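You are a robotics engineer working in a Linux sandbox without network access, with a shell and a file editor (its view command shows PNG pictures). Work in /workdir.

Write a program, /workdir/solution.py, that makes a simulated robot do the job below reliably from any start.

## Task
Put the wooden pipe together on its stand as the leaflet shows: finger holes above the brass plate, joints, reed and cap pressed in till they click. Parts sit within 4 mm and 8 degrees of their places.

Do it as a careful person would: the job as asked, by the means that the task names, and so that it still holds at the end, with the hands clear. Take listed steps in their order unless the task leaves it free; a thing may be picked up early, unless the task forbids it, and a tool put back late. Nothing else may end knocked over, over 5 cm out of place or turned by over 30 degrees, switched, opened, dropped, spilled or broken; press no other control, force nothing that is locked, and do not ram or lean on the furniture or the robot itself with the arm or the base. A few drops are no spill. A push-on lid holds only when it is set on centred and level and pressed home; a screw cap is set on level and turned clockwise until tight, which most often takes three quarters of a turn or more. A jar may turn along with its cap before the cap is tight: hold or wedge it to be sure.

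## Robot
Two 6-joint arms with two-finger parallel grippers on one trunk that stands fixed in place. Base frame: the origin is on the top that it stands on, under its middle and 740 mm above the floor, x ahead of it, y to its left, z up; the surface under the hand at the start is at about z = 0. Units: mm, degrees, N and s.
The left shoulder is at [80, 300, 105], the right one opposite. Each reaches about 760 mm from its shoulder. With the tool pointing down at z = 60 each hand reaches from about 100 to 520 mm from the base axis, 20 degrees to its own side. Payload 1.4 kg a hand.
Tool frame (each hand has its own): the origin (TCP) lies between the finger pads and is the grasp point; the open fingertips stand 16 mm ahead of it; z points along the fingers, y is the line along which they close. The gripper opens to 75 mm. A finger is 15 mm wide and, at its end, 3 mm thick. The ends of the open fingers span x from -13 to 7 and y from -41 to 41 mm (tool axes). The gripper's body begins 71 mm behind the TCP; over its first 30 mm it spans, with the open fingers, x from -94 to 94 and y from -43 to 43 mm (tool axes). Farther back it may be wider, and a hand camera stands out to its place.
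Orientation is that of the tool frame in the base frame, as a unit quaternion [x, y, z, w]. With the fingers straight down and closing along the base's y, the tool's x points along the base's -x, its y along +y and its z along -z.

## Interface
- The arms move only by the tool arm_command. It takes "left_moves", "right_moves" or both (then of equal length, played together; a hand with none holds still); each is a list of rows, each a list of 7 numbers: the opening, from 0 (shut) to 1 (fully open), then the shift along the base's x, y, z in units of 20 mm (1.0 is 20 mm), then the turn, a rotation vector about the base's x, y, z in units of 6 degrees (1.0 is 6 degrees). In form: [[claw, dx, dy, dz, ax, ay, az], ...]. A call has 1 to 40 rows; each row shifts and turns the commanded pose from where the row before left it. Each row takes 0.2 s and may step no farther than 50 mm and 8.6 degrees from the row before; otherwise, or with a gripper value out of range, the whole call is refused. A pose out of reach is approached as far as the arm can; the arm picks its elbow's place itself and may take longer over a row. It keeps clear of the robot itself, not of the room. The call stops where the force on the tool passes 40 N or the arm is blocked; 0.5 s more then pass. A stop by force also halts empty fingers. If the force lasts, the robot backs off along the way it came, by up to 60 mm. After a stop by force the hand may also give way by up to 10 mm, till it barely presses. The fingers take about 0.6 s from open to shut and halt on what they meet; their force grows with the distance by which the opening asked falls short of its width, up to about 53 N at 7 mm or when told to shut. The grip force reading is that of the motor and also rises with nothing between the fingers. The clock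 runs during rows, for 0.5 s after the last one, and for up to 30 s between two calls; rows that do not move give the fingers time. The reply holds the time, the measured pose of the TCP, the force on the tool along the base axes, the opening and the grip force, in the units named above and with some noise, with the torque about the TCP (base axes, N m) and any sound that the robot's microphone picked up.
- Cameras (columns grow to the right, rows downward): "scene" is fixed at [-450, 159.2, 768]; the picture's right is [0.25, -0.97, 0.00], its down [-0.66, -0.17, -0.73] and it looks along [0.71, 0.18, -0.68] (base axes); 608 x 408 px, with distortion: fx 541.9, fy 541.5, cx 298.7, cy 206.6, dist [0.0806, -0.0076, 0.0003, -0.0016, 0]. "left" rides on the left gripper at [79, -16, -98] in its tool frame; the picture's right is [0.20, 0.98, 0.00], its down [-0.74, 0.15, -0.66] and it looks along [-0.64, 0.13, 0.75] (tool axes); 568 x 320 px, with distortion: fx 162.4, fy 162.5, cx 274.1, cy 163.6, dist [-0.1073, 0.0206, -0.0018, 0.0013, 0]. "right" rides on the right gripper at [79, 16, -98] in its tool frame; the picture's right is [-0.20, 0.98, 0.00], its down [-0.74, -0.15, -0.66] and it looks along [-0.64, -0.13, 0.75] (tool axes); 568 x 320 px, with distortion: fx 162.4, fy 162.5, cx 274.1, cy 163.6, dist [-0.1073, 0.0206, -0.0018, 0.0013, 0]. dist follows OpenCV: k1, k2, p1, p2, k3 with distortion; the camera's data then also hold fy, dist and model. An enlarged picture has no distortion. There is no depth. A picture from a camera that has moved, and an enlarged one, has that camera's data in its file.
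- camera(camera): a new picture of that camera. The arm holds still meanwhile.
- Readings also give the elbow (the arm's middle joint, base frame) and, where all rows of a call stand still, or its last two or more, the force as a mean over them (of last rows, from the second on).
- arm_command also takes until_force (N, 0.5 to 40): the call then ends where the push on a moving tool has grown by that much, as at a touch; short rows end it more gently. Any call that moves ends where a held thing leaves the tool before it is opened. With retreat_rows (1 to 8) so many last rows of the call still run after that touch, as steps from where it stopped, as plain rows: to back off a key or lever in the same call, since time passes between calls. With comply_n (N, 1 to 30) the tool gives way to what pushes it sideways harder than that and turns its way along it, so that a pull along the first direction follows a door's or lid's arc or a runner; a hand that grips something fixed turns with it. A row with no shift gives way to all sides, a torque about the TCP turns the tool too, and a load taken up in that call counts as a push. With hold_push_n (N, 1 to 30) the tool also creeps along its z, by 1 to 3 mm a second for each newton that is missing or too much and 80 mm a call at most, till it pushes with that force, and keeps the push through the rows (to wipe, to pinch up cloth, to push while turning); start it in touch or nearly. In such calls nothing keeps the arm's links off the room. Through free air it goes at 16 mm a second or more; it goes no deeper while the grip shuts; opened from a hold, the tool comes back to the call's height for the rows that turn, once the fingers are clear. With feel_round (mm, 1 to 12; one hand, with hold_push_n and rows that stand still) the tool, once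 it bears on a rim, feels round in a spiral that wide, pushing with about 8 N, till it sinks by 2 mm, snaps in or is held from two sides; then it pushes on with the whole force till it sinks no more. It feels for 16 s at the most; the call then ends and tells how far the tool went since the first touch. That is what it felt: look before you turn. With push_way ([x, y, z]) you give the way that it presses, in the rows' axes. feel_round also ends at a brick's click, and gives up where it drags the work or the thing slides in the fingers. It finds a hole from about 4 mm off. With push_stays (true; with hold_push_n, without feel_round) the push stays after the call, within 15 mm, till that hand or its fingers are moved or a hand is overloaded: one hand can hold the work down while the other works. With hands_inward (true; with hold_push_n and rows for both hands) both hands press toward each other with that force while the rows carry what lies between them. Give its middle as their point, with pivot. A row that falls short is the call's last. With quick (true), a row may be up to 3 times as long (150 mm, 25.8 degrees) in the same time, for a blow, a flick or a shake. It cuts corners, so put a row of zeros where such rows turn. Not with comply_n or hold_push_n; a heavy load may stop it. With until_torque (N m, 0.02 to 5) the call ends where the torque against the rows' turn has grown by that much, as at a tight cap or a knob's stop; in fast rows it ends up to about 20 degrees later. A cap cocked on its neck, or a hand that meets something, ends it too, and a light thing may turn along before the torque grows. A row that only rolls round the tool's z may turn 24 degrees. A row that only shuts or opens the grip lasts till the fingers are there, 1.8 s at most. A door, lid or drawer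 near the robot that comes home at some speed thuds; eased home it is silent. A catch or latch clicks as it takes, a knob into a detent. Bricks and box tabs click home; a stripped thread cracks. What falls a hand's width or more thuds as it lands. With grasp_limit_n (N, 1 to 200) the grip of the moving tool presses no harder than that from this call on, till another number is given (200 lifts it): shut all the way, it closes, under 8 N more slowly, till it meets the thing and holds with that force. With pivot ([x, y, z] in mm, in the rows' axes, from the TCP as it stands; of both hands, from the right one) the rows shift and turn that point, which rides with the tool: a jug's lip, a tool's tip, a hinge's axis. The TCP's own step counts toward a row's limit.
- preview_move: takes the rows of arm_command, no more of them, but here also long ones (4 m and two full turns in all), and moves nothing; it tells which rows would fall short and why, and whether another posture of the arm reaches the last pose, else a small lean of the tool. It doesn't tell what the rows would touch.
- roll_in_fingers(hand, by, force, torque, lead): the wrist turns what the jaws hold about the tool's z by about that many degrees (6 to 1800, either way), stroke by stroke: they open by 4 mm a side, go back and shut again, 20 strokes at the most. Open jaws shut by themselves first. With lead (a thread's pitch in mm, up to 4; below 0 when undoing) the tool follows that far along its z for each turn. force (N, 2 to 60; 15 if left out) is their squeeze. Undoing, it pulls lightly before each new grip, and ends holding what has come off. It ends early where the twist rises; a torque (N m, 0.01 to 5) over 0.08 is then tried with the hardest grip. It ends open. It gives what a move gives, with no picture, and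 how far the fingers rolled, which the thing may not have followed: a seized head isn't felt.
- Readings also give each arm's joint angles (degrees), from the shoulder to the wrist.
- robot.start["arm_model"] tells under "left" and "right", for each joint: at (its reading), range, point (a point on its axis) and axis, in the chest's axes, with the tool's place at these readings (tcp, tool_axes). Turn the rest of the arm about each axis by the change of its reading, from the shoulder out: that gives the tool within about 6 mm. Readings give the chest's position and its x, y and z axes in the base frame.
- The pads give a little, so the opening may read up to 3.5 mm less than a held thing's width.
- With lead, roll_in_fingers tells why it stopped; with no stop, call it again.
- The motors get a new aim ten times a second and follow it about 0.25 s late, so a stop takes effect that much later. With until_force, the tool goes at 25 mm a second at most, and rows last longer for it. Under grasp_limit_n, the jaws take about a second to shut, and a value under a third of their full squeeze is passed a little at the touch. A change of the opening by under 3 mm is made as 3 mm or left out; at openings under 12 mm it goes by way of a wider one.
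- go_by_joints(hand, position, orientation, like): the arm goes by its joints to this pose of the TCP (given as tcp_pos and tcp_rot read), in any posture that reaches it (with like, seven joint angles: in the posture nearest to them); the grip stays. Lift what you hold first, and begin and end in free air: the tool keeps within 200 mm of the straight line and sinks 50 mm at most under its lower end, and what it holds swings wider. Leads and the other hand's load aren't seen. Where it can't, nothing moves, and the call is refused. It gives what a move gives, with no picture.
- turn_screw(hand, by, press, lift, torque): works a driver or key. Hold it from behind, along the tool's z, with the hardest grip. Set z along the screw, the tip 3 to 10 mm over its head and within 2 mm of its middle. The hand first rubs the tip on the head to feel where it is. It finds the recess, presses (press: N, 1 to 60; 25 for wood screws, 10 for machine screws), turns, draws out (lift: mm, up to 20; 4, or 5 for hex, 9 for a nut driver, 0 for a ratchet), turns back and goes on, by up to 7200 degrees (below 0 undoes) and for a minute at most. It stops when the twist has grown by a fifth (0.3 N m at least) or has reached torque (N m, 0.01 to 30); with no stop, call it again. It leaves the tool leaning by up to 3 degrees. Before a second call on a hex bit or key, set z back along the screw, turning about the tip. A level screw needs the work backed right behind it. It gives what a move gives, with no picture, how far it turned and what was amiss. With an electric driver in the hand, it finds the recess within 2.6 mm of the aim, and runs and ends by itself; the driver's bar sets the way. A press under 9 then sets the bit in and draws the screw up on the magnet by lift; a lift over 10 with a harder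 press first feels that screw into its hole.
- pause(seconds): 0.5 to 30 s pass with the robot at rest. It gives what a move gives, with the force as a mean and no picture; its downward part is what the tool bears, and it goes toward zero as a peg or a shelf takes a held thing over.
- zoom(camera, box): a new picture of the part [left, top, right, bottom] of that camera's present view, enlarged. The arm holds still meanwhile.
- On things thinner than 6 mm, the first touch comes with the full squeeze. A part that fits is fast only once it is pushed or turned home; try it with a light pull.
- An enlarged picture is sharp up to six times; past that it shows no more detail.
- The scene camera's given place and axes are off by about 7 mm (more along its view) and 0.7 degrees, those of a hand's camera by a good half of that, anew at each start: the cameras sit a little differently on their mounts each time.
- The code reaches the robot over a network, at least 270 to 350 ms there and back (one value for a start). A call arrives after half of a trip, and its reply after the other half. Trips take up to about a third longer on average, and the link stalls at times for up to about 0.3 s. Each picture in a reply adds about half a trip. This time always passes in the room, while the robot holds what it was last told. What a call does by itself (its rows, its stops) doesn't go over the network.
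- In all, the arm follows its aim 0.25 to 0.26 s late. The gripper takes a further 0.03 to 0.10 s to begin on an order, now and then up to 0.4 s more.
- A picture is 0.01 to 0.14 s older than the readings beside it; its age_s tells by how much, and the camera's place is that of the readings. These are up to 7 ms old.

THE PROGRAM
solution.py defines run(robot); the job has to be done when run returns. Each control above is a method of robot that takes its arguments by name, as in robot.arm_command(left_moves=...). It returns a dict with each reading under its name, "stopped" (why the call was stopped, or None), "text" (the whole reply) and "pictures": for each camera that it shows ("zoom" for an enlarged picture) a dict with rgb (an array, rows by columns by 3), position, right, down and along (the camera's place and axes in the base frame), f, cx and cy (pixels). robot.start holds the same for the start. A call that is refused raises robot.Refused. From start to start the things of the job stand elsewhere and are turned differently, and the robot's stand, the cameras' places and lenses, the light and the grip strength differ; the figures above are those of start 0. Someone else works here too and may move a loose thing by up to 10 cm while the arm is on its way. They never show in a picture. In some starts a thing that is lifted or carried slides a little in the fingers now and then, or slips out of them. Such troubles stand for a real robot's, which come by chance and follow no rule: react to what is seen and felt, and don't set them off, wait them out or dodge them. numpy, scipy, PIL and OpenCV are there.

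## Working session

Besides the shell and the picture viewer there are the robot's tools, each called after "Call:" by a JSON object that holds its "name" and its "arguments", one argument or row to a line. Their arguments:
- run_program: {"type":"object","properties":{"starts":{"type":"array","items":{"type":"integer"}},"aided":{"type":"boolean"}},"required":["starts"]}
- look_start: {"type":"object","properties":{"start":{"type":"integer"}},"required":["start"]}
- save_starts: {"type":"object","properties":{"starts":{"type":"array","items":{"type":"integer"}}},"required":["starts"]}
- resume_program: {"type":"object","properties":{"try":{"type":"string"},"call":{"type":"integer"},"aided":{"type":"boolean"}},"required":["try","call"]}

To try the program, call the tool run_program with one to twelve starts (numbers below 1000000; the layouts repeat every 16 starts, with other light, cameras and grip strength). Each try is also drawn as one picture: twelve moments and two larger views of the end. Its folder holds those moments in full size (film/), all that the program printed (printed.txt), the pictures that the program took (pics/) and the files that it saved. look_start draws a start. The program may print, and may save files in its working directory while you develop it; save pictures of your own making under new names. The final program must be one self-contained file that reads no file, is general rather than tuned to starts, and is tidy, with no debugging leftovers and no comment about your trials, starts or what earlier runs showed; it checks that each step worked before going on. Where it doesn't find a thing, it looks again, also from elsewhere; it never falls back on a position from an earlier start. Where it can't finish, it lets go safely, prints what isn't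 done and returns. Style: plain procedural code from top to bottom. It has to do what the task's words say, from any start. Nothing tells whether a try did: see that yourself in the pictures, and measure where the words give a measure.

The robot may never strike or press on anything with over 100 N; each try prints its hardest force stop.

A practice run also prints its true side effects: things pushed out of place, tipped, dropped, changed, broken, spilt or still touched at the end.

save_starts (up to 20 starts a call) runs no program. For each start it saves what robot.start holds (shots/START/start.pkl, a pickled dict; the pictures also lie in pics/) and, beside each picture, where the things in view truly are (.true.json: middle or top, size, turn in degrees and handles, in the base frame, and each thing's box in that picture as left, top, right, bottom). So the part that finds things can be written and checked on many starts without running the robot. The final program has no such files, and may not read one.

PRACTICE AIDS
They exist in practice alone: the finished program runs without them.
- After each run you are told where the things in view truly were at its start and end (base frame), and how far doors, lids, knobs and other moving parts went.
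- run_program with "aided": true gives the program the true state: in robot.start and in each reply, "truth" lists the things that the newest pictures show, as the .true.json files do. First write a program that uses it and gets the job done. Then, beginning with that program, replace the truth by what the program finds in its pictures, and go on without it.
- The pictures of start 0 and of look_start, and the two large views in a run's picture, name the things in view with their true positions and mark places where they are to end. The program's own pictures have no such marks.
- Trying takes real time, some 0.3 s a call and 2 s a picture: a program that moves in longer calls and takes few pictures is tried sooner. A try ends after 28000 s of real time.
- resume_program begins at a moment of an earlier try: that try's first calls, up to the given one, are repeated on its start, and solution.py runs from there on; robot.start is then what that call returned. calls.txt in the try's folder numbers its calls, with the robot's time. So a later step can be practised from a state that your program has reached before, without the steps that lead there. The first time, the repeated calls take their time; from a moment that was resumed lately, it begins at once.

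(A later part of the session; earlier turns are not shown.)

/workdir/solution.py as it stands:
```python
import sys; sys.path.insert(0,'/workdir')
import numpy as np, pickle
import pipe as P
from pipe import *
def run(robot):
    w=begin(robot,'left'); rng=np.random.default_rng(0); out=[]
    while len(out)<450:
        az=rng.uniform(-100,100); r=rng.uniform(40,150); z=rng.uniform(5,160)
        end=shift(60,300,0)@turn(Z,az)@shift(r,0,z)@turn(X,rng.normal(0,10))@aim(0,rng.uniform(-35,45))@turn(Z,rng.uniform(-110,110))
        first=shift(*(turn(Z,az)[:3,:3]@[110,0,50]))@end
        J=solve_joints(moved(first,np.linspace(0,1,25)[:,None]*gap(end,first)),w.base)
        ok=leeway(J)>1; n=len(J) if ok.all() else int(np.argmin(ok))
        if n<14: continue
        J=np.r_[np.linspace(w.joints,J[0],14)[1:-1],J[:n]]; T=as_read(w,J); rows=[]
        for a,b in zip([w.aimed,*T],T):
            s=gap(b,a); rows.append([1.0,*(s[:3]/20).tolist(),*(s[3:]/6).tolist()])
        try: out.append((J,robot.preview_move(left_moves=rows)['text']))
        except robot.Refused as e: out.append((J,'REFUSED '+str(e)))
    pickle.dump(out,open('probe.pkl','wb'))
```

```bash
cd /workdir && ls && wc -l src/*.py && cat tmp/sol_full.py && cat harness.py && cat t_base.py
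```

```text
__pycache__
calib0.py
calib1.py
calib2.py
calib3.py
calib4.py
calib5.py
calib6.py
dev.py
ed.py
harness.py
kin.py
mont.py
pics
pipe.py
runs
shape.py
shape2.py
shape3.py
shots
show.py
solution.py
src
start0
stiff1.py
t_base.py
t_boot.py
t_cal.py
t_col.py
t_crop.py
t_d.py
t_det.py
t_e.py
t_end.py
t_first.py
t_h.py
t_holes.py
t_holes2.py
t_hv.py
t_j.py
t_k.py
t_lay.py
t_lean.py
t_map.py
t_moved.py
t_p.py
t_plan.py
t_r.py
t_reed.py
t_reedshape.py
t_sc.py
t_self.py
t_self2.py
t_t.py
t_tone.py
t_util.py
t_v1.py
t_v2.py
t_v3.py
t_x.py
t_x2.py
tmp
vis.py
  102 src/a_head.py
  155 src/b_shapes.py
  127 src/c_arm.py
   88 src/d_outline.py
  150 src/e_picture.py
   84 src/f_estimate.py
  101 src/g_find.py
  107 src/h_paths.py
  115 src/i_moves.py
  166 src/j_look.py
  129 src/k_close.py
  143 src/l_grasp.py
  340 src/m_fit.py
   76 src/z_run.py
 1883 total
import sys; sys.path.insert(0,'/workdir')
from harness import *
TR='survey search calibrate make_room fit_part fetch locate inspect bring take line_up insert set_down leave_on_pipe measure_facing stroke face press'.split(); Q='go_look travel observe'.split()
def run(robot):
    h=H(robot,TR+Q,quiet=Q,checkpoints=['fit_part','face','press','make_room'])
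    try: h.check(P.run(h.R))
    except Exception: h.dbg(traceback.format_exc()); print(traceback.format_exc()[-400:])
    h.close()
"development harness: traces pipe.py, logs replies, keeps snapshots and checkpoints"
import sys,pickle,time,copy,traceback,os
import numpy as np, cv2
import pipe as P
from dev import Log
from types import SimpleNamespace
np.set_printoptions(suppress=True,linewidth=250,precision=1,floatmode='fixed')
cv2.setNumThreads(1)
NAMES={'pipe stand':'stand','joint rack':'rack','pipe bell':'bell','wide ferrule':'wide ferrule','narrow ferrule':'narrow ferrule','thick pipe joint':'thick joint','slim pipe joint':'slim joint','cane reed':'reed','reed cap':'cap','leaflet':'leaflet'}
def tpose(t): return P.shift(*t['centre'])@P.turn(2,t['yaw'])@P.turn(1,t['tilt'])@P.shift(0,0,-t['size'][2]/2)
def brief(v):
    if isinstance(v,SimpleNamespace): return '' if hasattr(v,'robot') else '<pic>' if hasattr(v,'rgb') else '<ns>'
    if isinstance(v,np.ndarray): return 'T'+str(v[:3,3]) if v.shape==(4,4) else str(v) if v.size<9 else 'arr%s'%(v.shape,)
    if isinstance(v,(float,np.floating)): return '%.2f'%v
    if isinstance(v,dict): return '{..}'
    if isinstance(v,(list,tuple)): return '['+','.join(brief(a) for a in v[:10])+']'
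    if callable(v): return 'fn'
    return str(v)
class H:
    def __init__(s,robot,traced,quiet=(),checkpoints=(),base=0):
        s.R=Log(robot); s.f=open('trace.txt','w'); s.depth=0; s.snaps={}; s.w=None; s.base=base; s.t0=time.process_time(); P.dbg=s.dbg; s.known={}
        for n in traced: s.trace(n,n in quiet,n in checkpoints)
        for n in('observe','discover'): s.snap(n)
        pic=P.picture
        def picture(w,*a,**k):
            p=pic(w,*a,**k); p.index=len(s.R.items)-1; s.shot(w,p); return p
        P.picture=picture
    def now(s): return next((r['t'] for n,k,r,t in s.R.items[::-1] if 't' in r),0)
    def dbg(s,*a): print('%4d %6.1f '%(s.base+len(s.R.items)-1,s.now())+'  '*s.depth+' '.join(brief(v) for v in a),file=s.f,flush=True)
    def trace(s,name,quiet,check):
        f=getattr(P,name)
        def g(*a,**k):
            if a and isinstance(a[0],SimpleNamespace) and hasattr(a[0],'robot'): s.w=a[0]
            if check: s.check(s.w,name)
            args=','.join(x for x in [brief(v) for v in a]+['%s=%s'%(n,brief(v)) for n,v in k.items()] if x)
            if not quiet: s.dbg(name+'('+args+')')
            s.depth+=1
            try: r=f(*a,**k)
            finally: s.depth-=1
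            if quiet: s.dbg(name+'('+args+')','->',r)
            elif r is not None: s.dbg(' ->',r)
            return r
        setattr(P,name,g)
    def shot(s,w,p):
        s.snaps[p.index]=SimpleNamespace(**{k:v for k,v in vars(w).items() if k not in('robot','sightings','spots','things','random','lenses')},things={n:i for i,n in enumerate(w.things)},spots=[copy.copy(P.spot_of(w,n)) for n in w.things],sightings=[])
    def snap(s,name):
        f=getattr(P,name)
        def g(w,pic,*a,**k):
            r=f(w,pic,*a,**k); s.shot(w,pic); return r
        setattr(P,name,g)
    def check(s,w,tag=''):
        n=s.base+len(s.R.items)-1; r=w.robot; w.robot=None; pickle.dump(w,open('w_%d.pkl'%n,'wb')); w.robot=r; s.dbg('CHECKPOINT',n,tag)
    def truth(s):
        for n,k,r,t in s.R.items:
            for x in r.get('truth') or []: s.known[NAMES[x['name']]]=tpose(x)
        return s.known
    def compare(s,w):
        tr=s.truth(); names=[n for n in w.things if n in tr and n not in('leaflet',)]
        if len(names)<2: return
        a=np.array([P.carry(P.place_of(w,n),[P.SHAPES[n].middle])[0] for n in names]); b=np.array([P.carry(tr[n],[P.SHAPES[n].middle])[0] for n in names])
        ok=np.linalg.norm(a-b,axis=1)<50
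        if ok.sum()<2: ok[:]=True
        u,v=a[ok]-a[ok].mean(0),b[ok]-b[ok].mean(0); ang=np.degrees(np.arctan2((u[:,0]*v[:,1]-u[:,1]*v[:,0]).sum(),(u[:,:2]*v[:,:2]).sum()))
        A=P.shift(*b[ok].mean(0)[:2],0)@P.turn(2,ang)@P.shift(*-a[ok].mean(0)[:2],0); out=[]
        for n in P.SHAPES:
            if n not in w.things: out.append(n[:5]+' MISSING'); continue
            if n not in tr: continue
            T=A@P.place_of(w,n); m=[P.SHAPES[n].middle]; d=P.carry(T,m)[0]-P.carry(tr[n],m)[0]
            out.append('%s %.1f/%.1f t%.0f'%(n[:5],np.linalg.norm(d[:2]),d[2],np.degrees(np.arccos(np.clip(T[:3,2]@tr[n][:3,2],-1,1))))+(' y%.0f'%P.gap(T,tr[n])[5] if n in('stand','rack','leaflet','reed') else ''))
        s.dbg('VS TRUTH','|'.join(out)); return '|'.join(out)
    def close(s):
        s.dbg('END cpu %.0f'%(time.process_time()-s.t0)); s.R.save(); pickle.dump(s.snaps,open('snaps.pkl','wb'))
def resume(path,call,h):
    w=pickle.load(open('/workdir/runs/%s/w_%d.pkl'%(path,call),'rb')); w.robot=h.R; h.w=w; h.base=call; return w
import re,glob,sys
def build(out='pipe.py',final=False):
    s=''.join(open(f).read().rstrip('\n')+'\n\n\n' for f in sorted(glob.glob('/workdir/src/*.py')))
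    if final: s=''.join(l for l in s.splitlines(True) if not l.rstrip().endswith('#DEV'))
    else: s+='def dbg(*a): pass\n'
    open('/workdir/'+out,'w').write(s.rstrip('\n')+'\n')
if __name__=='__main__':
    build()
    if 'final' in sys.argv: build('solution.py',True)
```

```bash
cd /workdir && cat src/a_head.py src/b_shapes.py src/c_arm.py
```

```text
"""Put the wooden pipe together on its stand.

The things are found by their colours and outlines. Every outline that is seen
also refines a model of how the arm and the cameras differ from their readings,
and all moves are planned in that corrected frame (z = 0 is the table).
Units: mm, degrees, N. Poses are 4 x 4 matrices; most helpers take stacks of them.
"""
from types import SimpleNamespace

import cv2
import numpy as np
from scipy.sparse.csgraph import dijkstra
from scipy.spatial import ConvexHull
from scipy.spatial.transform import Rotation

X, Y, Z = 0, 1, 2
UP = np.array([0.0, 0.0, 1.0])


# ---------------------------------------------------------------- geometry

def unit(v):
    return v / np.maximum(np.linalg.norm(v, axis=-1, keepdims=True), 1e-9)


def flip(matrix):
    return np.swapaxes(matrix, -1, -2)


def wrap(angle, period=360):
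    return (angle + period / 2) % period - period / 2


def bearing(v):
    return np.degrees(np.arctan2(v[..., 1], v[..., 0]))


def pose(rotation, place):
    place = np.asarray(place, float)
    out = np.zeros(np.broadcast_shapes(rotation.shape[:-2], place.shape[:-1]) + (4, 4))
    out[..., :3, :3], out[..., :3, 3], out[..., 3, 3] = rotation, place, 1
    return out


def shift(x, y, z):
    return pose(np.eye(3), np.stack(np.broadcast_arrays(x, y, z), -1))


def turn(axis, angle):
    c, s = np.cos(np.radians(angle)), np.sin(np.radians(angle))
    i, j = (axis + 1) % 3, (axis + 2) % 3
    out = np.zeros(np.shape(angle) + (4, 4)) + np.eye(4)
    out[..., i, i], out[..., i, j], out[..., j, i], out[..., j, j] = c, -s, s, c
    return out


def inverse(T):
    back = flip(T[..., :3, :3])
    return pose(back, -(back @ T[..., :3, 3:])[..., 0])


def carry(T, points):
    """Points of the frame T in its parent frame."""
    return np.asarray(points, float) @ flip(T[..., :3, :3]) + T[..., None, :3, 3]


def moved(T, twist):
    """T shifted by twist[:3] and turned about its own origin by twist[3:]."""
    twist = np.asarray(twist, float)
    spin = Rotation.from_rotvec(twist[..., 3:], degrees=True).as_matrix()
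    return pose(spin @ T[..., :3, :3], T[..., :3, 3] + twist[..., :3])


def gap(T, start):
    """The twist that moves start to T."""
    spin = Rotation.from_matrix(T[..., :3, :3] @ flip(start[..., :3, :3])).as_rotvec(degrees=True)
    return np.concatenate([T[..., :3, 3] - start[..., :3, 3], spin], -1)


def lever(offset):
    """Maps a twist about a point to the same twist about that point plus offset."""
    out = np.zeros(offset.shape[:-1] + (6, 6)) + np.eye(6)
    out[..., :3, 3:] = np.radians(flip(np.cross(np.eye(3), offset[..., None, :])))
    return out


def axes_of(T):
    """Maps a twist in the axes of T to its parent's axes."""
    out = np.zeros(T.shape[:-2] + (6, 6))
    out[..., :3, :3] = out[..., 3:, 3:] = T[..., :3, :3]
    return out


def grid(*values):
    return [a.ravel() for a in np.meshgrid(*values, indexing="ij")]


def ring(radius, height, count=12):
    angle = np.arange(count) * 2 * np.pi / count
    return np.c_[radius * np.cos(angle), radius * np.sin(angle), np.full(count, height)]


# ---------------------------------------------------------------- the things

def lathe(*profile):
    """A turned solid, from its (radius, height) profile, walked anticlockwise."""
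    profile = np.array(profile, float)
    walls = ConvexHull(np.r_[profile, profile * [-1, 1]]).equations
    return {"profile": profile, "walls": walls[walls[:, 0] > -1e-6]}


def block(corners):
    """A convex solid. A ridge holds its two ends and the planes that meet in it."""
    hull = ConvexHull(np.array(corners, float))
    planes = hull.equations
    ridges = [np.r_[hull.points[np.delete(face, k)].ravel(), planes[i], planes[j]]
              for i, face in enumerate(hull.simplices) for k, j in enumerate(hull.neighbors[i])
              if j > i and planes[i, :3] @ planes[j, :3] < 0.9999]
    return {"planes": np.unique(planes.round(6), axis=0), "ridges": np.array(ridges)}


def mirrored(*corners):
    return [(i * x, j * y, z) for x, y, z in corners for i in (1, -1) for j in (1, -1)]


def slab(x, y, height, bevel):
    levels = [(bevel, bevel, 0), (0, bevel, bevel), (bevel, 0, bevel)]
    levels += [(u, v, height - h) for u, v, h in levels]
    return block(mirrored(*[(x - u, y - v, h) for u, v, h in levels]))


def mark(*corners):
    """The border of a patch on a top face."""
    return {"border": np.array(corners + corners[:1], float)}


def stem(low, high, count=5):
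    return np.linspace([0, 0, low], [0, 0, high], count)


def patch(xs, ys, zs):
    return np.column_stack(grid(xs, ys, zs))


def lying(middle, height, tilt=90):
    return shift(0, 0, height) @ turn(Y, tilt) @ shift(0, 0, -middle)


def frame_of(x, y, z):
    return np.array([(x * i, y * j, z) for i in (-1, -0.5, 0, 0.5, 1) for j in (-1, -0.5, 0, 0.5, 1)
                     if max(abs(i), abs(j)) == 1])


def shape(solids, paint, halo, rests):
    """paint: points that show a colour from any side; halo: points just outside;
    rests: the ways it can stand or lie over the origin."""
    corners = np.concatenate([
        np.concatenate([ring(r, h, 6) for r, h in solid["profile"] if r > 0]) if "profile" in solid
        else np.linspace(solid["ridges"][:, :3], solid["ridges"][:, 3:6], 5).reshape(-1, 3)
        for solid in solids if "border" not in solid])
    middle = (corners.min(0) + corners.max(0)) / 2
    return SimpleNamespace(solids=solids, paint=paint, halo=halo, rests=rests, corners=corners, middle=middle,
                           size=np.linalg.norm(corners - middle, axis=1).max(), height=corners[:, 2].max(),
                           turned=all("profile" in solid for solid in solids))


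def sleeve(radius, *heights):
    return np.concatenate([ring(radius, h, 6) for h in heights])


def on_board(us, vs, out=0):
    """Points of the leaflet's sloping board, across it and up it."""
    return carry(shift(0, -94.5, 0) @ turn(X, 60), patch(us, vs, out))


# Mean and spread of brightness, redness and yellowness, against the table's.
COLOURS = {
    "table": ((-0.1, 0, 0), (0.3, 0.04, 0.045)), "white": ((0.28, -0.14, -0.18), (0.25, 0.05, 0.06)),
    "stone": ((0, -0.16, -0.25), (0.25, 0.05, 0.06)), "brass": ((-0.4, 0.09, 0.62), (0.55, 0.13, 0.27)),
    "cherry": ((-0.05, 0.12, 0.15), (0.25, 0.05, 0.06)), "boxwood": ((-0.05, 0.02, 0.29), (0.45, 0.08, 0.13)),
    "steel": ((-0.2, -0.11, -0.13), (0.55, 0.06, 0.08)), "red": ((-0.6, 0.8, 0.1), (0.5, 0.3, 0.2)),
    "green": ((-1.1, -0.45, 0.22), (0.5, 0.25, 0.15)), "cane": ((0.15, -0.05, 0.05), (0.3, 0.05, 0.07)),
    "black": ((-1.2, -0.1, -0.17), (0.45, 0.07, 0.1))}
STANDING = np.eye(4)
SHAPES = {
    "leaflet": shape(
        [block(np.r_[on_board([-211, 211], [0, 299]), on_board([-211, 211], [3, 299], -1.5)])],
        [("white", on_board([-195, -120, -40, 40, 120, 195], [12, 130, 255]))],
        np.r_[patch([-180, -90, 0, 90, 180], [-116], 0), on_board([-232, 232], [15, 50])], [STANDING]),
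    "stand": shape(
        [slab(60, 60, 22, 1.9), lathe((0, 22), (8.2, 22), (8.2, 67), (6.2, 69), (0, 69)),
         mark((-35, -57, 22.5), (35, -57, 22.5), (35, -44, 22.5), (-35, -44, 22.5))],
        [("stone", np.r_[patch([-48, 48], [-48, 0, 48], 22), patch([-24, 24], [-24, 24, 48], 22)]),
         ("brass", patch([-22, 0, 22], [-50.5], 22))],
        frame_of(76, 76, 11), [STANDING]),
    "rack": shape(
        [slab(85, 28, 24, 1)],
        [("cherry", patch([-78, -32, 32, 78], [-18, 0, 18], 24))],
        np.r_[frame_of(100, 45, 12), patch([-98, 98], [-12, 12], 24)], [STANDING]),
    "bell": shape(
        [lathe((0, 0), (35.1, 0), (35.1, 2.3), (29.1, 8.9), (22.8, 15.4), (17.4, 26.1), (16.5, 36.3), (16.5, 45.7),
               (16.7, 52), (13.2, 52), (13.2, 64), (10.3, 64), (10.3, 40), (0, 40))],
        [("boxwood", np.r_[ring(22, 8, 6), stem(15, 40, 3)])], np.r_[ring(45, 4), ring(27, 45, 6)],
        [STANDING, lying(32, 23.1, 109.5)]),
    "wide ferrule": shape(
        [lathe((14.15, 0), (17, 0), (17, 11.8), (14.15, 11.8))],
        [("steel", np.r_[ring(15.5, 11, 8), ring(15.5, 5, 8)])], ring(25, 6), [STANDING]),
    "thick joint": shape(
        [lathe((0, 0), (6.25, 0), (8.7, 2.9), (8.7, 17.4), (16, 17.4), (16, 20.8), (14.4, 26.4), (12.95, 86.5),
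               (13.55, 95), (10.55, 95), (10.55, 107), (8.2, 107), (8.2, 80), (0, 80))],
        [("boxwood", stem(30, 98, 7)), ("red", stem(7, 9, 1))], sleeve(22, 20, 55, 90),
        [lying(53.5, 15, 91), STANDING]),
    "narrow ferrule": shape(
        [lathe((11.6, 0), (14.5, 0), (14.5, 11.8), (11.6, 11.8))],
        [("brass", np.r_[ring(13, 11, 8), ring(13, 5, 8)])], ring(22, 6), [STANDING]),
    "slim joint": shape(
        [lathe((0, 0), (4.5, 0), (6.7, 2.9), (6.7, 17.4), (13.5, 17.4), (13.5, 20.8), (12.2, 25.8), (11, 86.3),
               (11.7, 95), (8, 95), (8, 107), (4, 107), (4, 90), (0, 90))],
        [("boxwood", stem(30, 98, 7))], sleeve(20, 40, 65, 90), [shift(0, 0, 7), lying(53.5, 12.7, 91)]),
    "reed": shape(
        [lathe((0, 0), (2.6, 0), (2.6, 13), (4.75, 13), (4.75, 22.2), (3.2, 26), (0, 26)),
         block(mirrored((3.8, 0, 26), (0, 2.8, 26), (5.6, 0, 33.8), (0, 1.6, 33.8), (5.9, 0, 43), (0, 0.6, 43)))],
        [("green", stem(17, 21, 2)), ("cane", stem(34, 38, 1))], sleeve(13, 20, 36),
        [shift(0, 0, 11), lying(21.5, 4.8) @ turn(Z, 90)]),
    "cap": shape(
        [lathe((0, 45), (8.4, 45), (8.4, 1.1), (9.3, 0), (12.05, 0), (11.9, 47.5), (8.55, 53), (0, 53))],
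        [("black", stem(8, 45))], np.r_[sleeve(20, 10, 43), stem(-14, 67, 2)], [lying(26.5, 12), STANDING]),
}
RACKED = ("slim joint", "reed")
# Turns after which a thing has nearly the same outline.
TWINS = {"stand": turn(Z, np.arange(0, 360, 90)), "reed": turn(Z, np.arange(0, 180, 30)),
         "cap": np.array([STANDING, shift(0, 0, 53) @ turn(X, 180)])}
# Radius and height of each finger hole. They face a joint's -y, as the plate does the stand's.
HOLES = {"thick joint": [(13.85, 40), (13.35, 60), (12.85, 79)],
         "slim joint": [(11.4, 34), (11.1, 50), (10.8, 66), (10.5, 81)]}


def step(on, seat, entry, clicks):
    """A part goes on another: it meets it at the height entry and is home at seat."""
    return SimpleNamespace(on=on, seat=seat, entry=entry, clicks=clicks)


def hold(width, heights, pinch=(-2, 5), squeeze=60):
    """The fingers take a thing at one of the heights, where it has that width, with their point pinch (x, z)."""
    return SimpleNamespace(width=width, heights=heights, pinch=pinch, squeeze=squeeze)


STEPS = {
    "bell": step("stand", 24, 69, False), "wide ferrule": step("bell", 52, 64, False),
    "thick joint": step("bell", 46.6, 64, True), "narrow ferrule": step("thick joint", 95, 107, False),
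    "slim joint": step("thick joint", 89.6, 107, True), "reed": step("slim joint", 94, 107, True),
    "cap": step("slim joint", 95, 137, True)}
HOLDS = {
    "stand": hold(16.4, [54]), "bell": hold(33, [42]), "wide ferrule": hold(34, [8], (1, 11.5), 30),
    "thick joint": hold(27, [42, 56, 70, 82]), "narrow ferrule": hold(29, [8], (1, 11.5), 30),
    "slim joint": hold(23, [42, 58, 74], (-2, 7)), "reed": hold(9.5, [21], (1, 12.5), 30),
    "cap": hold(24, [24, 34], (-2, 8))}
# ---------------------------------------------------------------- the arm

# Joints: yaw, shoulder, elbow, wrist pitch, wrist swing, roll.
LINKS = [((0, 0, 0), Z), ((20, 0, 0), Y), ((0, 0, 264), Y), ((-60, 0, 245), Y), ((-0.7, 0, 73.7), X), ((0, 0, 0), Z)]
HAND = (44.5, 0, 166.6)
LOW = np.array([-148, -88, 2, -88, -88, -118])
HIGH = np.array([148, 118, 175, 88, 88, 118])
STIFFNESS = np.array([300, 300, 370, 11, 11, 11])  # N m per radian
FLEX = 0.45  # mm per N that the links bend, unseen by the readings

# What is calibrated, with what to expect of it: joint offsets (6), shoulder gain and
# sag of three joints (4), then twists of the arm's base, the hand camera and the scene camera.
ERRORS, ERROR_SPREAD = np.array([
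    (0, 0.7), (0.3, 0.6), (-0.9, 0.9), (0, 3), (0, 2), (0, 2.6), (0.45, 0.25), (0.18, 0.1), (0.17, 0.12), (0.58, 0.15),
    (0, 10), (0, 4), (-2.5, 3.5), (-0.2, 0.35), (-0.75, 0.4), (0, 0.05),
    *[(0, 3.5)] * 3, *[(0, 0.35)] * 3, *[(0, 7)] * 3, *[(0, 0.6)] * 3]).T
BENDS, BASE, MOUNT, SCENE = slice(0, 10), slice(10, 16), slice(16, 22), slice(22, 28)


def frames(joints, base):
    """The frames of the six links and of the tool."""
    out = [base]
    for j, (offset, axis) in enumerate(LINKS):
        out.append(out[-1] @ shift(*offset) @ turn(axis, joints[..., j]))
    return np.stack(out[1:] + [out[-1] @ shift(*HAND)], -3)


def solve_joints(tool, base):
    """Joint angles that give a tool pose; nan where it is too far away."""
    wrist = inverse(base) @ tool @ inverse(shift(*HAND))
    yaw = bearing(wrist[..., :3, 3])
    wrist = shift(-20, 0, 0) @ turn(Z, -yaw) @ wrist
    pitch = np.degrees(np.arctan2(wrist[..., 0, 2], wrist[..., 2, 2])) % 360
    swing = -np.degrees(np.arcsin(np.clip(wrist[..., 1, 2], -1, 1)))
    roll = bearing((turn(X, -swing) @ turn(Y, -pitch) @ wrist)[..., 0])
    reach = wrist[..., :3, 3] - turn(Y, pitch)[..., :3, :3] @ LINKS[4][0]
    upper, fore = LINKS[2][0][2], np.hypot(60, 245)
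    cosine = ((reach ** 2).sum(-1) - upper ** 2 - fore ** 2) / (2 * upper * fore)
    bend = np.arccos(np.where(np.abs(cosine) < 1, cosine, np.nan))
    shoulder = np.degrees(np.arctan2(reach[..., 0], reach[..., 2])
                          - np.arctan2(fore * np.sin(bend), upper + fore * np.cos(bend)))
    elbow = np.degrees(bend + np.arctan2(60, 245))
    return np.stack([yaw, shoulder, elbow, pitch - shoulder - elbow, swing, roll], -1)


def leeway(joints):
    """Degrees to the nearest joint limit."""
    return np.nan_to_num(np.minimum(joints - LOW, HIGH - joints).min(-1), nan=-99)


def wrist_radius(joints):
    """The wrist's distance from the arm's upright axis. Near that axis the readings are poor."""
    return np.linalg.norm(frames(joints, np.eye(4))[..., 4, :2, 3], axis=-1)


def joint_twists(chain, point):
    """How a degree of each joint moves the hand about a point (one column for each joint)."""
    axes = np.stack([chain[..., j, :3, axis] for j, (_, axis) in enumerate(LINKS)], -2)
    arms = point[..., None, :] - chain[..., :6, :3, 3]
    return flip(np.concatenate([np.radians(np.cross(axes, arms)), axes], -1))


def bend_terms(joints):
    """Maps the calibration's first ten values to the error of each joint."""
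    chain = frames(joints, np.eye(4))
    elbow, wrist, swing = (chain[..., j, :3, 3] for j in (2, 3, 4))
    weights = [(1.0, (elbow + wrist) / 2), (0.45, (wrist + swing) / 2), (0.9, swing + 50 * chain[..., 5, :3, 2])]
    terms = np.zeros(joints.shape + (10,)) + np.eye(6, 10)
    terms[..., 1, 6] = np.radians(joints[..., 1] + 10)
    for k, j in enumerate((2, 3, 4)):
        moment = sum(np.cross(at - chain[..., j, :3, 3], -mass * UP) for mass, at in weights[k:])
        terms[..., j, 7 + k] = (moment * chain[..., j, :3, LINKS[j][1]]).sum(-1) / 100
    return terms


def true_frames(w, joints):
    return frames(joints + bend_terms(joints) @ w.errors[BENDS], moved(w.base, w.errors[BASE]))


def true_tool(w, joints):
    return true_frames(w, joints)[..., -1, :, :]


def joints_for(w, tool):
    """The joint readings at which the tool truly has this pose."""
    true = joints = solve_joints(tool, moved(w.base, w.errors[BASE]))
    for _ in range(2):
        joints = true - bend_terms(joints) @ w.errors[BENDS]
    return joints


def aim(azimuth, tilt):
    """The tool leaning from straight down toward an azimuth, with the fingers closing level."""
    return turn(Z, azimuth) @ turn(Y, 180 - tilt)


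def beads(start, end, count):
    return np.linspace(start, end, count)


# The robot as balls (x, y, z, radius): one finger when shut, the gripper, and the links.
FINGER = np.concatenate([beads((7 - r, r, z, r), (x + r, r, z, r), count) for x, z, r, count in (
    (-9, 13.5, 2.5, 3), (-12, 8, 3, 3), (-17, 1, 4, 3), (-23, -8, 5.5, 3), (-33, -19, 7.5, 3),
    (-46, -32, 10.5, 3), (-66, -45, 14, 3), (-96, -62, 18, 4))])
GRIPPER = np.r_[
    np.c_[patch([-80, -46, -12], [-24, 24], -90), np.full(6, 22)],
    beads((-44.5, 0, -110, 34), (-44.5, 0, -170, 38), 3), beads((0, 0, -120, 8), (60, 0, -108, 8), 5)]
FOREARM = np.r_[beads((0, 0, 0, 48), (-60, 0, 60, 40), 2), beads((-60, 0, 105, 32), (-60, 0, 245, 38), 4)]
UPPER_ARM = beads((0, 0, 0, 45), (0, 0, 220, 38), 6)
WRIST = np.array([(0, 0, 35, 38), (0, 0, 74, 42), (-35, 0, 74, 40)])


def placed(T, balls):
    centres = carry(T, balls[:, :3])
    return np.concatenate([centres, np.broadcast_to(balls[:, 3:], centres.shape[:-1] + (1,))], -1)


def finger_balls(opening):
    finger = FINGER + [0, opening / 2, 0, 0]
    return np.r_[finger, finger * [1, -1, 1, 1]]


def body_balls(w, chain):
    """Gripper, camera, wrist, forearm and upper arm."""
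    gripper = np.r_[GRIPPER, [[*w.mount[:3, 3] + [6, 0, -7], 21]]]
    parts = ((6, gripper), (3, WRIST), (2, FOREARM), (1, UPPER_ARM))
    return np.concatenate([placed(chain[..., j, :, :], balls) for j, balls in parts], -2)
```

```bash
cd /workdir && cat src/d_outline.py src/e_picture.py src/f_estimate.py
```

```text
# ---------------------------------------------------------------- outlines

def behind_lathe(profile, points, eye):
    ray = eye - points
    length = np.linalg.norm(ray, axis=1, keepdims=True)
    ray = ray / length
    (r, h), (dr, dh) = profile.T, (np.roll(profile, -1, 0) - profile).T
    dh = np.where(np.abs(dh) < 1e-3, 1e-3, dh)
    start, rate = (points[:, 2:] - h) / dh, ray[:, 2:] / dh
    radius, growth = r + dr * start, dr * rate
    a = (ray[:, :2] ** 2).sum(1, keepdims=True) - growth ** 2
    b = (ray[:, :2] * points[:, :2]).sum(1, keepdims=True) - radius * growth
    square = b * b - a * ((points[:, :2] ** 2).sum(1, keepdims=True) - radius ** 2)
    t = (np.multiply.outer([1, -1], np.sqrt(np.abs(square))) - b) / np.where(np.abs(a) < 1e-12, 1e-12, a)
    return ((square > 0) & (t > 1.5) & (t < length) & (np.abs(start + rate * t - 0.5) <= 0.5)).any((0, 2))


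def behind_block(planes, points, eye):
    rate = unit(eye - points) @ planes[:, :3].T
    t = -(points @ planes[:, :3].T + planes[:, 3]) / np.where(np.abs(rate) < 1e-9, 1e-9, rate)
    enter, leave = np.where(rate < 0, t, -1e9).max(1), np.where(rate >= 0, t, 1e9).min(1)
    return (leave > np.maximum(enter, 0) + 0.7) & (enter < np.linalg.norm(eye - points, axis=1))


def behind_solids(solids, points, eye):
    hidden = np.zeros(len(points), bool)
    for solid in solids:
        if "profile" in solid:
            hidden |= behind_lathe(solid["profile"], points, eye)
        elif "planes" in solid:
            hidden |= behind_block(solid["planes"], points, eye)
    return hidden


def behind_balls(balls, points, eye):
    """For each point and ball, whether the ball hides the point."""
    offset, ray = balls[:, :3] - eye, points - eye
    along = np.clip(ray @ offset.T / (ray ** 2).sum(1, keepdims=True), 0, 1)
    return ((along[..., None] * ray[:, None] - offset) ** 2).sum(2) < balls[:, 3] ** 2


def dotted(starts, ends, step):
    """Points along straight lines, with their directions."""
    counts = np.maximum(1, (np.linalg.norm(ends - starts, axis=1) / step).astype(int))
    line = np.repeat(np.arange(len(counts)), counts)
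    share = (np.arange(counts.sum()) - (np.cumsum(counts) - counts)[line] + 0.5) / counts[line]
    return starts[line] + (ends - starts)[line] * share[:, None], unit(ends - starts)[line]


def lathe_edges(profile, eye, step):
    following = np.roll(profile, -1, 0)
    normals = unit(following - profile)[:, ::-1] * [1, -1]
    distance, facing = np.hypot(*eye[:2]) + 1e-6, np.arctan2(eye[1], eye[0])
    edges = []
    for (r, h), (r2, h2), normal, before in zip(profile, following, normals, np.roll(normals, 1, 0)):
        cosine = (r - normal[1] / normal[0] * (eye[2] - h)) / distance if normal[0] > 0.05 else 1
        if abs(cosine) < 1:
            angle = facing + np.arccos(cosine) * np.array([1, -1])
            out = np.c_[np.cos(angle), np.sin(angle), [0, 0]]
            edges.append(dotted(out * r + UP * h, out * r2 + UP * h2, step))
        if r > 0:
            rim = ring(r, h, max(8, int(2 * np.pi * r / step)))
            view = np.c_[rim[:, :2] @ eye[:2] / r - r, eye[2] - rim[:, 2]]
            first, second = view @ before > 0, view @ normal > 0
            convex = before[0] * normal[1] > before[1] * normal[0]
            keep = (first & second & (before @ normal < 0.75)) | ((first ^ second) & convex)
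            edges.append((rim[keep], np.cross(UP, rim[keep]) / r))
    return edges


def outline(name, eye, step):
    """Points on the edges of a thing that show from eye (in its frame), and the edges' directions."""
    edges = []
    for solid in SHAPES[name].solids:
        if "profile" in solid:
            edges += lathe_edges(solid["profile"], eye, step)
        elif "border" in solid:
            if unit(eye - solid["border"][0])[2] > 0.2:
                edges.append(dotted(solid["border"][:-1], solid["border"][1:], step))
        else:
            ridges = solid["ridges"]
            first, second = ridges[:, 6:10] @ [*eye, 1] > 0, ridges[:, 10:] @ [*eye, 1] > 0
            sharp = (ridges[:, 6:9] * ridges[:, 10:13]).sum(1) < 0.5
            ridges = ridges[(first ^ second) | (first & second & sharp)]
            edges.append(dotted(ridges[:, :3], ridges[:, 3:6], step))
    points, directions = (np.concatenate(part) for part in zip(*edges))
    shown = ~behind_solids(SHAPES[name].solids, points, eye)
    return points[shown], directions[shown]
# ---------------------------------------------------------------- pictures

TONES = np.array([[1 / 3, 1 / 3, 1 / 3], [1.2, -1.2, 0], [0.6, 0.6, -1.2]], np.float32)


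def given_pose(raw):
    axes = np.array([raw["right"], raw["down"], raw["along"]]).T
    return pose(Rotation.from_matrix(axes).as_matrix(), raw["position"])


def read_picture(w, raw, by_hand):
    """An undistorted picture with its edge maps and the posture it was taken in."""
    joints = solve_joints(given_pose(raw) @ inverse(w.mount), w.base) if by_hand else w.joints
    tones = cv2.GaussianBlur(25 * np.sqrt(raw["rgb"].astype(np.float32) + 10) @ TONES.T, (0, 0), 0.8)
    dx, dy = cv2.Sobel(tones, -1, 1, 0) / 8, cv2.Sobel(tones, -1, 0, 1) / 8
    grain = np.dstack([(dx * dx - dy * dy).sum(2), (2 * dx * dy).sum(2)])
    grain /= np.linalg.norm(grain, axis=2, keepdims=True) + 40
    return SimpleNamespace(rgb=raw["rgb"], tones=tones, grain=cv2.GaussianBlur(grain, (0, 0), 1.2), focal=raw["f"],
                           centre=np.array([raw["cx"], raw["cy"]]), by_hand=by_hand, joints=joints,
                           opening=w.opening, colours=None)


def camera_of(w, joints, by_hand=True):
    by_hand = np.asarray(by_hand)[..., None, None]
    return np.where(by_hand, true_tool(w, joints) @ moved(w.mount, w.errors[MOUNT]), moved(w.scene, w.errors[SCENE]))


def pixels(pic, points):
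    """Where points of the camera's frame show."""
    return points[..., :2] / np.maximum(points[..., 2:], 1e-3) * pic.focal + pic.centre


def within(pic, uv, border=3):
    return ((uv > border) & (uv < np.array(pic.rgb.shape[1::-1]) - 1 - border)).all(-1)


def sample(image, uv):
    flat = np.clip(uv, -1e4, 1e4).reshape(-1, 2).astype(np.float32)
    rows = np.resize(flat, (len(flat) // 1024 + 1, 1024, 2))
    values = cv2.remap(image, rows, None, cv2.INTER_LINEAR).reshape(rows.shape[0] * 1024, -1)
    return values[:len(flat)].reshape(uv.shape[:-1] + image.shape[2:])


def in_sight(w, name, points, eye, joints, opening):
    """Which points of a thing are hidden neither by the robot nor by other things."""
    balls = robot_balls(w, joints, opening)
    hidden = behind_balls(balls[np.linalg.norm(balls[:, :3] - eye, axis=1) > balls[:, 3] + 15], points, eye).any(1)
    for other in w.things:
        T, form = place_of(w, other), SHAPES[other]
        if other != name and behind_balls(np.c_[carry(T, [form.middle]), form.size], points, eye).any():
            hidden |= behind_solids(form.solids, carry(inverse(T), points), carry(inverse(T), [eye])[0])
    return ~hidden


def robot_balls(w, joints, opening):
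    chain = true_frames(w, joints)
    return np.r_[placed(chain[-1], finger_balls(opening)), body_balls(w, chain), w.idle] + [0, 0, 0, 1.5]


def shown_edges(w, pic, name, seen):
    """The outline of a thing whose pose in the camera's frame is seen, and the share of it that shows."""
    camera = camera_of(w, pic.joints, pic.by_hand)
    step = max(3 * np.linalg.norm(seen[:3, 3]) / pic.focal, SHAPES[name].size / 30)
    points, directions = outline(name, inverse(seen)[:3, 3], step)
    keep = within(pic, pixels(pic, carry(seen, points)))
    keep[keep] = in_sight(w, name, carry(camera @ seen, points[keep]), camera[:3, 3], pic.joints, pic.opening)
    return points[keep], directions[keep], keep.sum() / max(len(keep), 1)


def edges_in_picture(pic, seen, points, directions):
    """Pixels and normals of edge points."""
    uv = pixels(pic, carry(seen, points))
    return uv, unit(pixels(pic, carry(seen, points + 0.05 * directions)) - uv)[..., ::-1] * [1, -1]


def grain_match(pic, uv, normals):
    """How well the picture's edges run along an outline."""
    doubled = np.stack([normals[..., 0] ** 2 - normals[..., 1] ** 2, 2 * normals.prod(-1)], -1)
    return (sample(pic.grain, uv) * doubled).sum(-1).mean(-1)


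def nearest_edges(pic, uv, normals, reach):
    """The offset along each normal to the likeliest edge, and a weight for it."""
    steps = np.arange(-reach - 2, reach + 3)
    line = uv[:, None] + normals[:, None] * steps[:, None]
    aside = normals[:, None, ::-1] * [1.5, -1.5]
    tones = sample(pic.tones, np.array([line - aside, line, line + aside])).mean(0)
    slope = np.linalg.norm(tones[:, 2:] - tones[:, :-2], axis=2) / 2
    here, steps = slope[:, 1:-1], steps[2:-2]
    merit = (here >= slope[:, :-2]) * (here >= slope[:, 2:]) * here / (here + 12) * np.exp(-(steps / reach) ** 2)
    best, row = merit.argmax(1), np.arange(len(uv))
    a, b, c = (slope[row, best + k] for k in range(3))
    offsets = steps[best] + np.clip(0.5 * (a - c) / np.minimum(a - 2 * b + c, -1e-6), -0.5, 0.5)
    return offsets, (merit[row, best] > 0) * within(pic, uv) * b * b / (b * b + 16)


def slide(pic, seen, uv, normals, reach):
    """Swings a pose about the camera to where its outline matches best."""
    steps = np.arange(-(reach // 2), reach // 2 + 1) * 2.0
    shifts = np.column_stack(grid(steps, steps))
    every = len(uv) // 120 + 1
    merit = grain_match(pic, uv[::every] + shifts[:, None], normals[::every])
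    best = shifts[np.argmax(merit * (1 - 0.15 * (shifts ** 2).sum(1) / reach ** 2))]
    rays = unit(np.c_[(uv.mean(0) + [[0, 0], best] - pic.centre) / pic.focal, [1, 1]])
    return pose(Rotation.from_rotvec(np.cross(*rays)).as_matrix(), [0, 0, 0]) @ seen


def swim(pic, seen, spread, point):
    """By how many pixels a point of a thing may be off."""
    slopes = np.c_[np.eye(2), -point[:2] / point[2]] @ lever(point - seen[:3, 3])[:3] * pic.focal / point[2]
    return 3 * np.sqrt(np.linalg.eigvalsh(slopes @ spread @ slopes.T)[-1])


def fit_outline(w, pic, name, expected, spread, farthest=60):
    """Fits a thing's outline, from its expected pose in the camera's frame and that pose's covariance."""
    seen, form = expected, SHAPES[name]
    points, directions, share = shown_edges(w, pic, name, seen)
    if len(points) < 14:
        return None
    reach = int(min(swim(pic, seen, spread, carry(seen, points).mean(0)), farthest))
    if reach > 5:
        seen = slide(pic, seen, *edges_in_picture(pic, seen, points, directions), reach)
    prior = np.linalg.inv(spread)
    for k, reach in enumerate([8, 8, 6] * (reach > 10) + [5, 4, 3, 3, 2, 2, 2]):
        if k % 3 == 1:
            points, directions, share = shown_edges(w, pic, name, seen)
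            if len(points) < 14:
                return None
        uv, normals = edges_in_picture(pic, seen, points, directions)
        offsets, weights = nearest_edges(pic, uv, normals, reach)
        at = carry(seen, points)
        slopes = np.c_[normals, -(normals * at[:, :2]).sum(1) / at[:, 2]] * pic.focal / at[:, 2:]
        slopes = np.c_[slopes, np.radians(np.cross(at - seen[:3, 3], slopes))]
        step, pull = np.zeros(6), prior @ gap(expected, seen)
        for _ in range(3):
            trust = weights / (1 + ((offsets - slopes @ step) / (0.35 * reach)) ** 2) / reach
            information = slopes.T @ (slopes * trust[:, None])
            step = np.linalg.solve(information + prior, slopes.T @ (trust * offsets) + pull)
        before, seen = seen, moved(seen, step)
    middle, distance = at.mean(0), np.linalg.norm(at.mean(0))
    depth = unit(middle) * distance * (0.004 + 0.3 / np.linalg.norm(uv.std(0)))
    floor = np.diag([(0.1 + 0.001 * distance) ** 2] * 3 + [0.4 ** 2] * 3) * (50 if form.size > 200 else 1)
    floor[:3, :3] += np.outer(depth, depth)
    back = lever(before[:3, 3] - middle)
    information += 1e-4 * np.eye(6)
    return SimpleNamespace(
        seen=seen, about=before, offset=np.linalg.solve(information, slopes.T @ (trust * offsets)),
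        information=np.linalg.inv(np.linalg.inv(information) + back @ floor @ back.T), share=share, count=len(uv),
        score=np.mean(weights * (np.abs(offsets - slopes @ step) < 1)), grain=grain_match(pic, uv, normals),
        joints=pic.joints, by_hand=pic.by_hand)
# ---------------------------------------------------------------- where everything is

def clear_estimate(w):
    """things names each known thing's spot; faced holds those of which it is known which way they face."""
    w.errors, w.spread = ERRORS, np.diag(ERROR_SPREAD ** 2)
    w.things, w.spots, w.sightings, w.lost, w.faced = {}, [], [], {}, set()


def new_spot(name, T, slack, held=False):
    """An estimate of a thing's pose, unsure by slack; a held thing's pose is in the tool's frame."""
    arm = lever(-T[:3, :3] @ SHAPES[name].middle)
    spin = np.r_[0, 0, 0, T[:3, 2]] * SHAPES[name].turned  # an outline tells nothing of this turn
    root = arm @ (np.eye(6) - np.outer(spin, spin)) @ np.diag(slack)
    spread = root @ root.T + 0.1 * np.outer(spin, spin)
    return SimpleNamespace(pose=T, guess=T, slack=slack, spread=spread, prior=np.linalg.inv(spread), held=held,
                           coupling=np.zeros((6, len(ERRORS))), views=0)


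def note(w, name, T, slack, held=False):
    """Starts a fresh estimate of a thing's pose."""
    w.spots.append(new_spot(name, T, slack, held))
    w.things[name] = len(w.spots) - 1
    w.lost.pop(name, None)


def spot_of(w, name):
    return w.spots[w.things[name]]


def place_of(w, name):
    spot = spot_of(w, name)
    return true_tool(w, w.joints) @ spot.pose if spot.held else spot.pose


def predict(w, joints, by_hand, poses, held):
    """Poses in the camera's frame, with their slopes by the calibration and by the poses themselves."""
    chain, camera = true_frames(w, joints), camera_of(w, joints, by_hand)
    by_hand, held = (np.asarray(flag, float)[..., None, None] for flag in (by_hand, held))
    tool = chain[..., -1, :, :]
    thing = np.where(held, tool @ poses, poses)
    at = thing[..., :3, 3]
    by_arm = np.concatenate([joint_twists(chain, at) @ bend_terms(joints), lever(at - w.base[:3, 3])], -1)
    by_camera = lever(at - camera[..., :3, 3])
    slopes = [by_arm * (held - by_hand), -by_hand * by_camera @ axes_of(tool), (by_hand - 1) * by_camera]
    to_camera = flip(axes_of(camera))
    return (inverse(camera) @ thing, to_camera @ np.concatenate(slopes, -1),
            to_camera @ np.where(held, axes_of(tool), np.eye(6)))


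def expect(w, pic, spot):
    """A thing's pose in the camera's frame, and its covariance."""
    seen, by_errors, by_pose = predict(w, pic.joints, pic.by_hand, spot.pose, spot.held)
    by_errors = by_errors - by_pose @ spot.coupling
    spread = by_errors @ w.spread @ by_errors.T + by_pose @ spot.spread @ by_pose.T
    return seen, spread + np.diag([0.5] * 3 + [0.4] * 3) ** 2


def adjust(w):
    """Robust least squares over all sightings, for the calibration and all poses."""
    if not w.sightings:
        return
    index, joints, by_hand, about, offset, information = (
        np.array([getattr(s, key) for s in w.sightings])
        for key in ("spot", "joints", "by_hand", "about", "offset", "information"))
    poses, guesses, priors, held = (
        np.array([getattr(s, key) for s in w.spots]) for key in ("pose", "guess", "prior", "held"))
    count = len(ERRORS)
    for tolerance in (1000, 60, 15, 15):
        seen, by_errors, by_pose = predict(w, joints, by_hand, poses[index], held[index])
        miss = (offset - gap(seen, about))[..., None]
        slopes = np.concatenate([by_errors, by_pose, miss], -1)
        sums = np.zeros((len(poses), count + 7, count + 7))
        np.add.at(sums, index, flip(slopes) @ (information / (1 + flip(miss) @ information @ miss / tolerance)) @ slopes)
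        own = np.linalg.inv(sums[:, count:-1, count:-1] + priors)
        coupling = own @ sums[:, count:-1, :count]
        pull = sums[:, count:-1, -1:] + priors @ gap(guesses, poses)[..., None]
        shared = (sums[:, :count, :count] - sums[:, :count, count:-1] @ coupling).sum(0)
        w.spread = np.linalg.inv(shared + np.diag(ERROR_SPREAD ** -2.0))
        step = w.spread @ ((sums[:, :count, -1:] - flip(coupling) @ pull).sum(0)[:, 0]
                           + (ERRORS - w.errors) / ERROR_SPREAD ** 2)
        w.errors = w.errors + step
        poses = moved(poses, (own @ pull)[..., 0] - coupling @ step)
    for spot, *values in zip(w.spots, poses, own, coupling):
        spot.pose, spot.spread, spot.coupling = values
```

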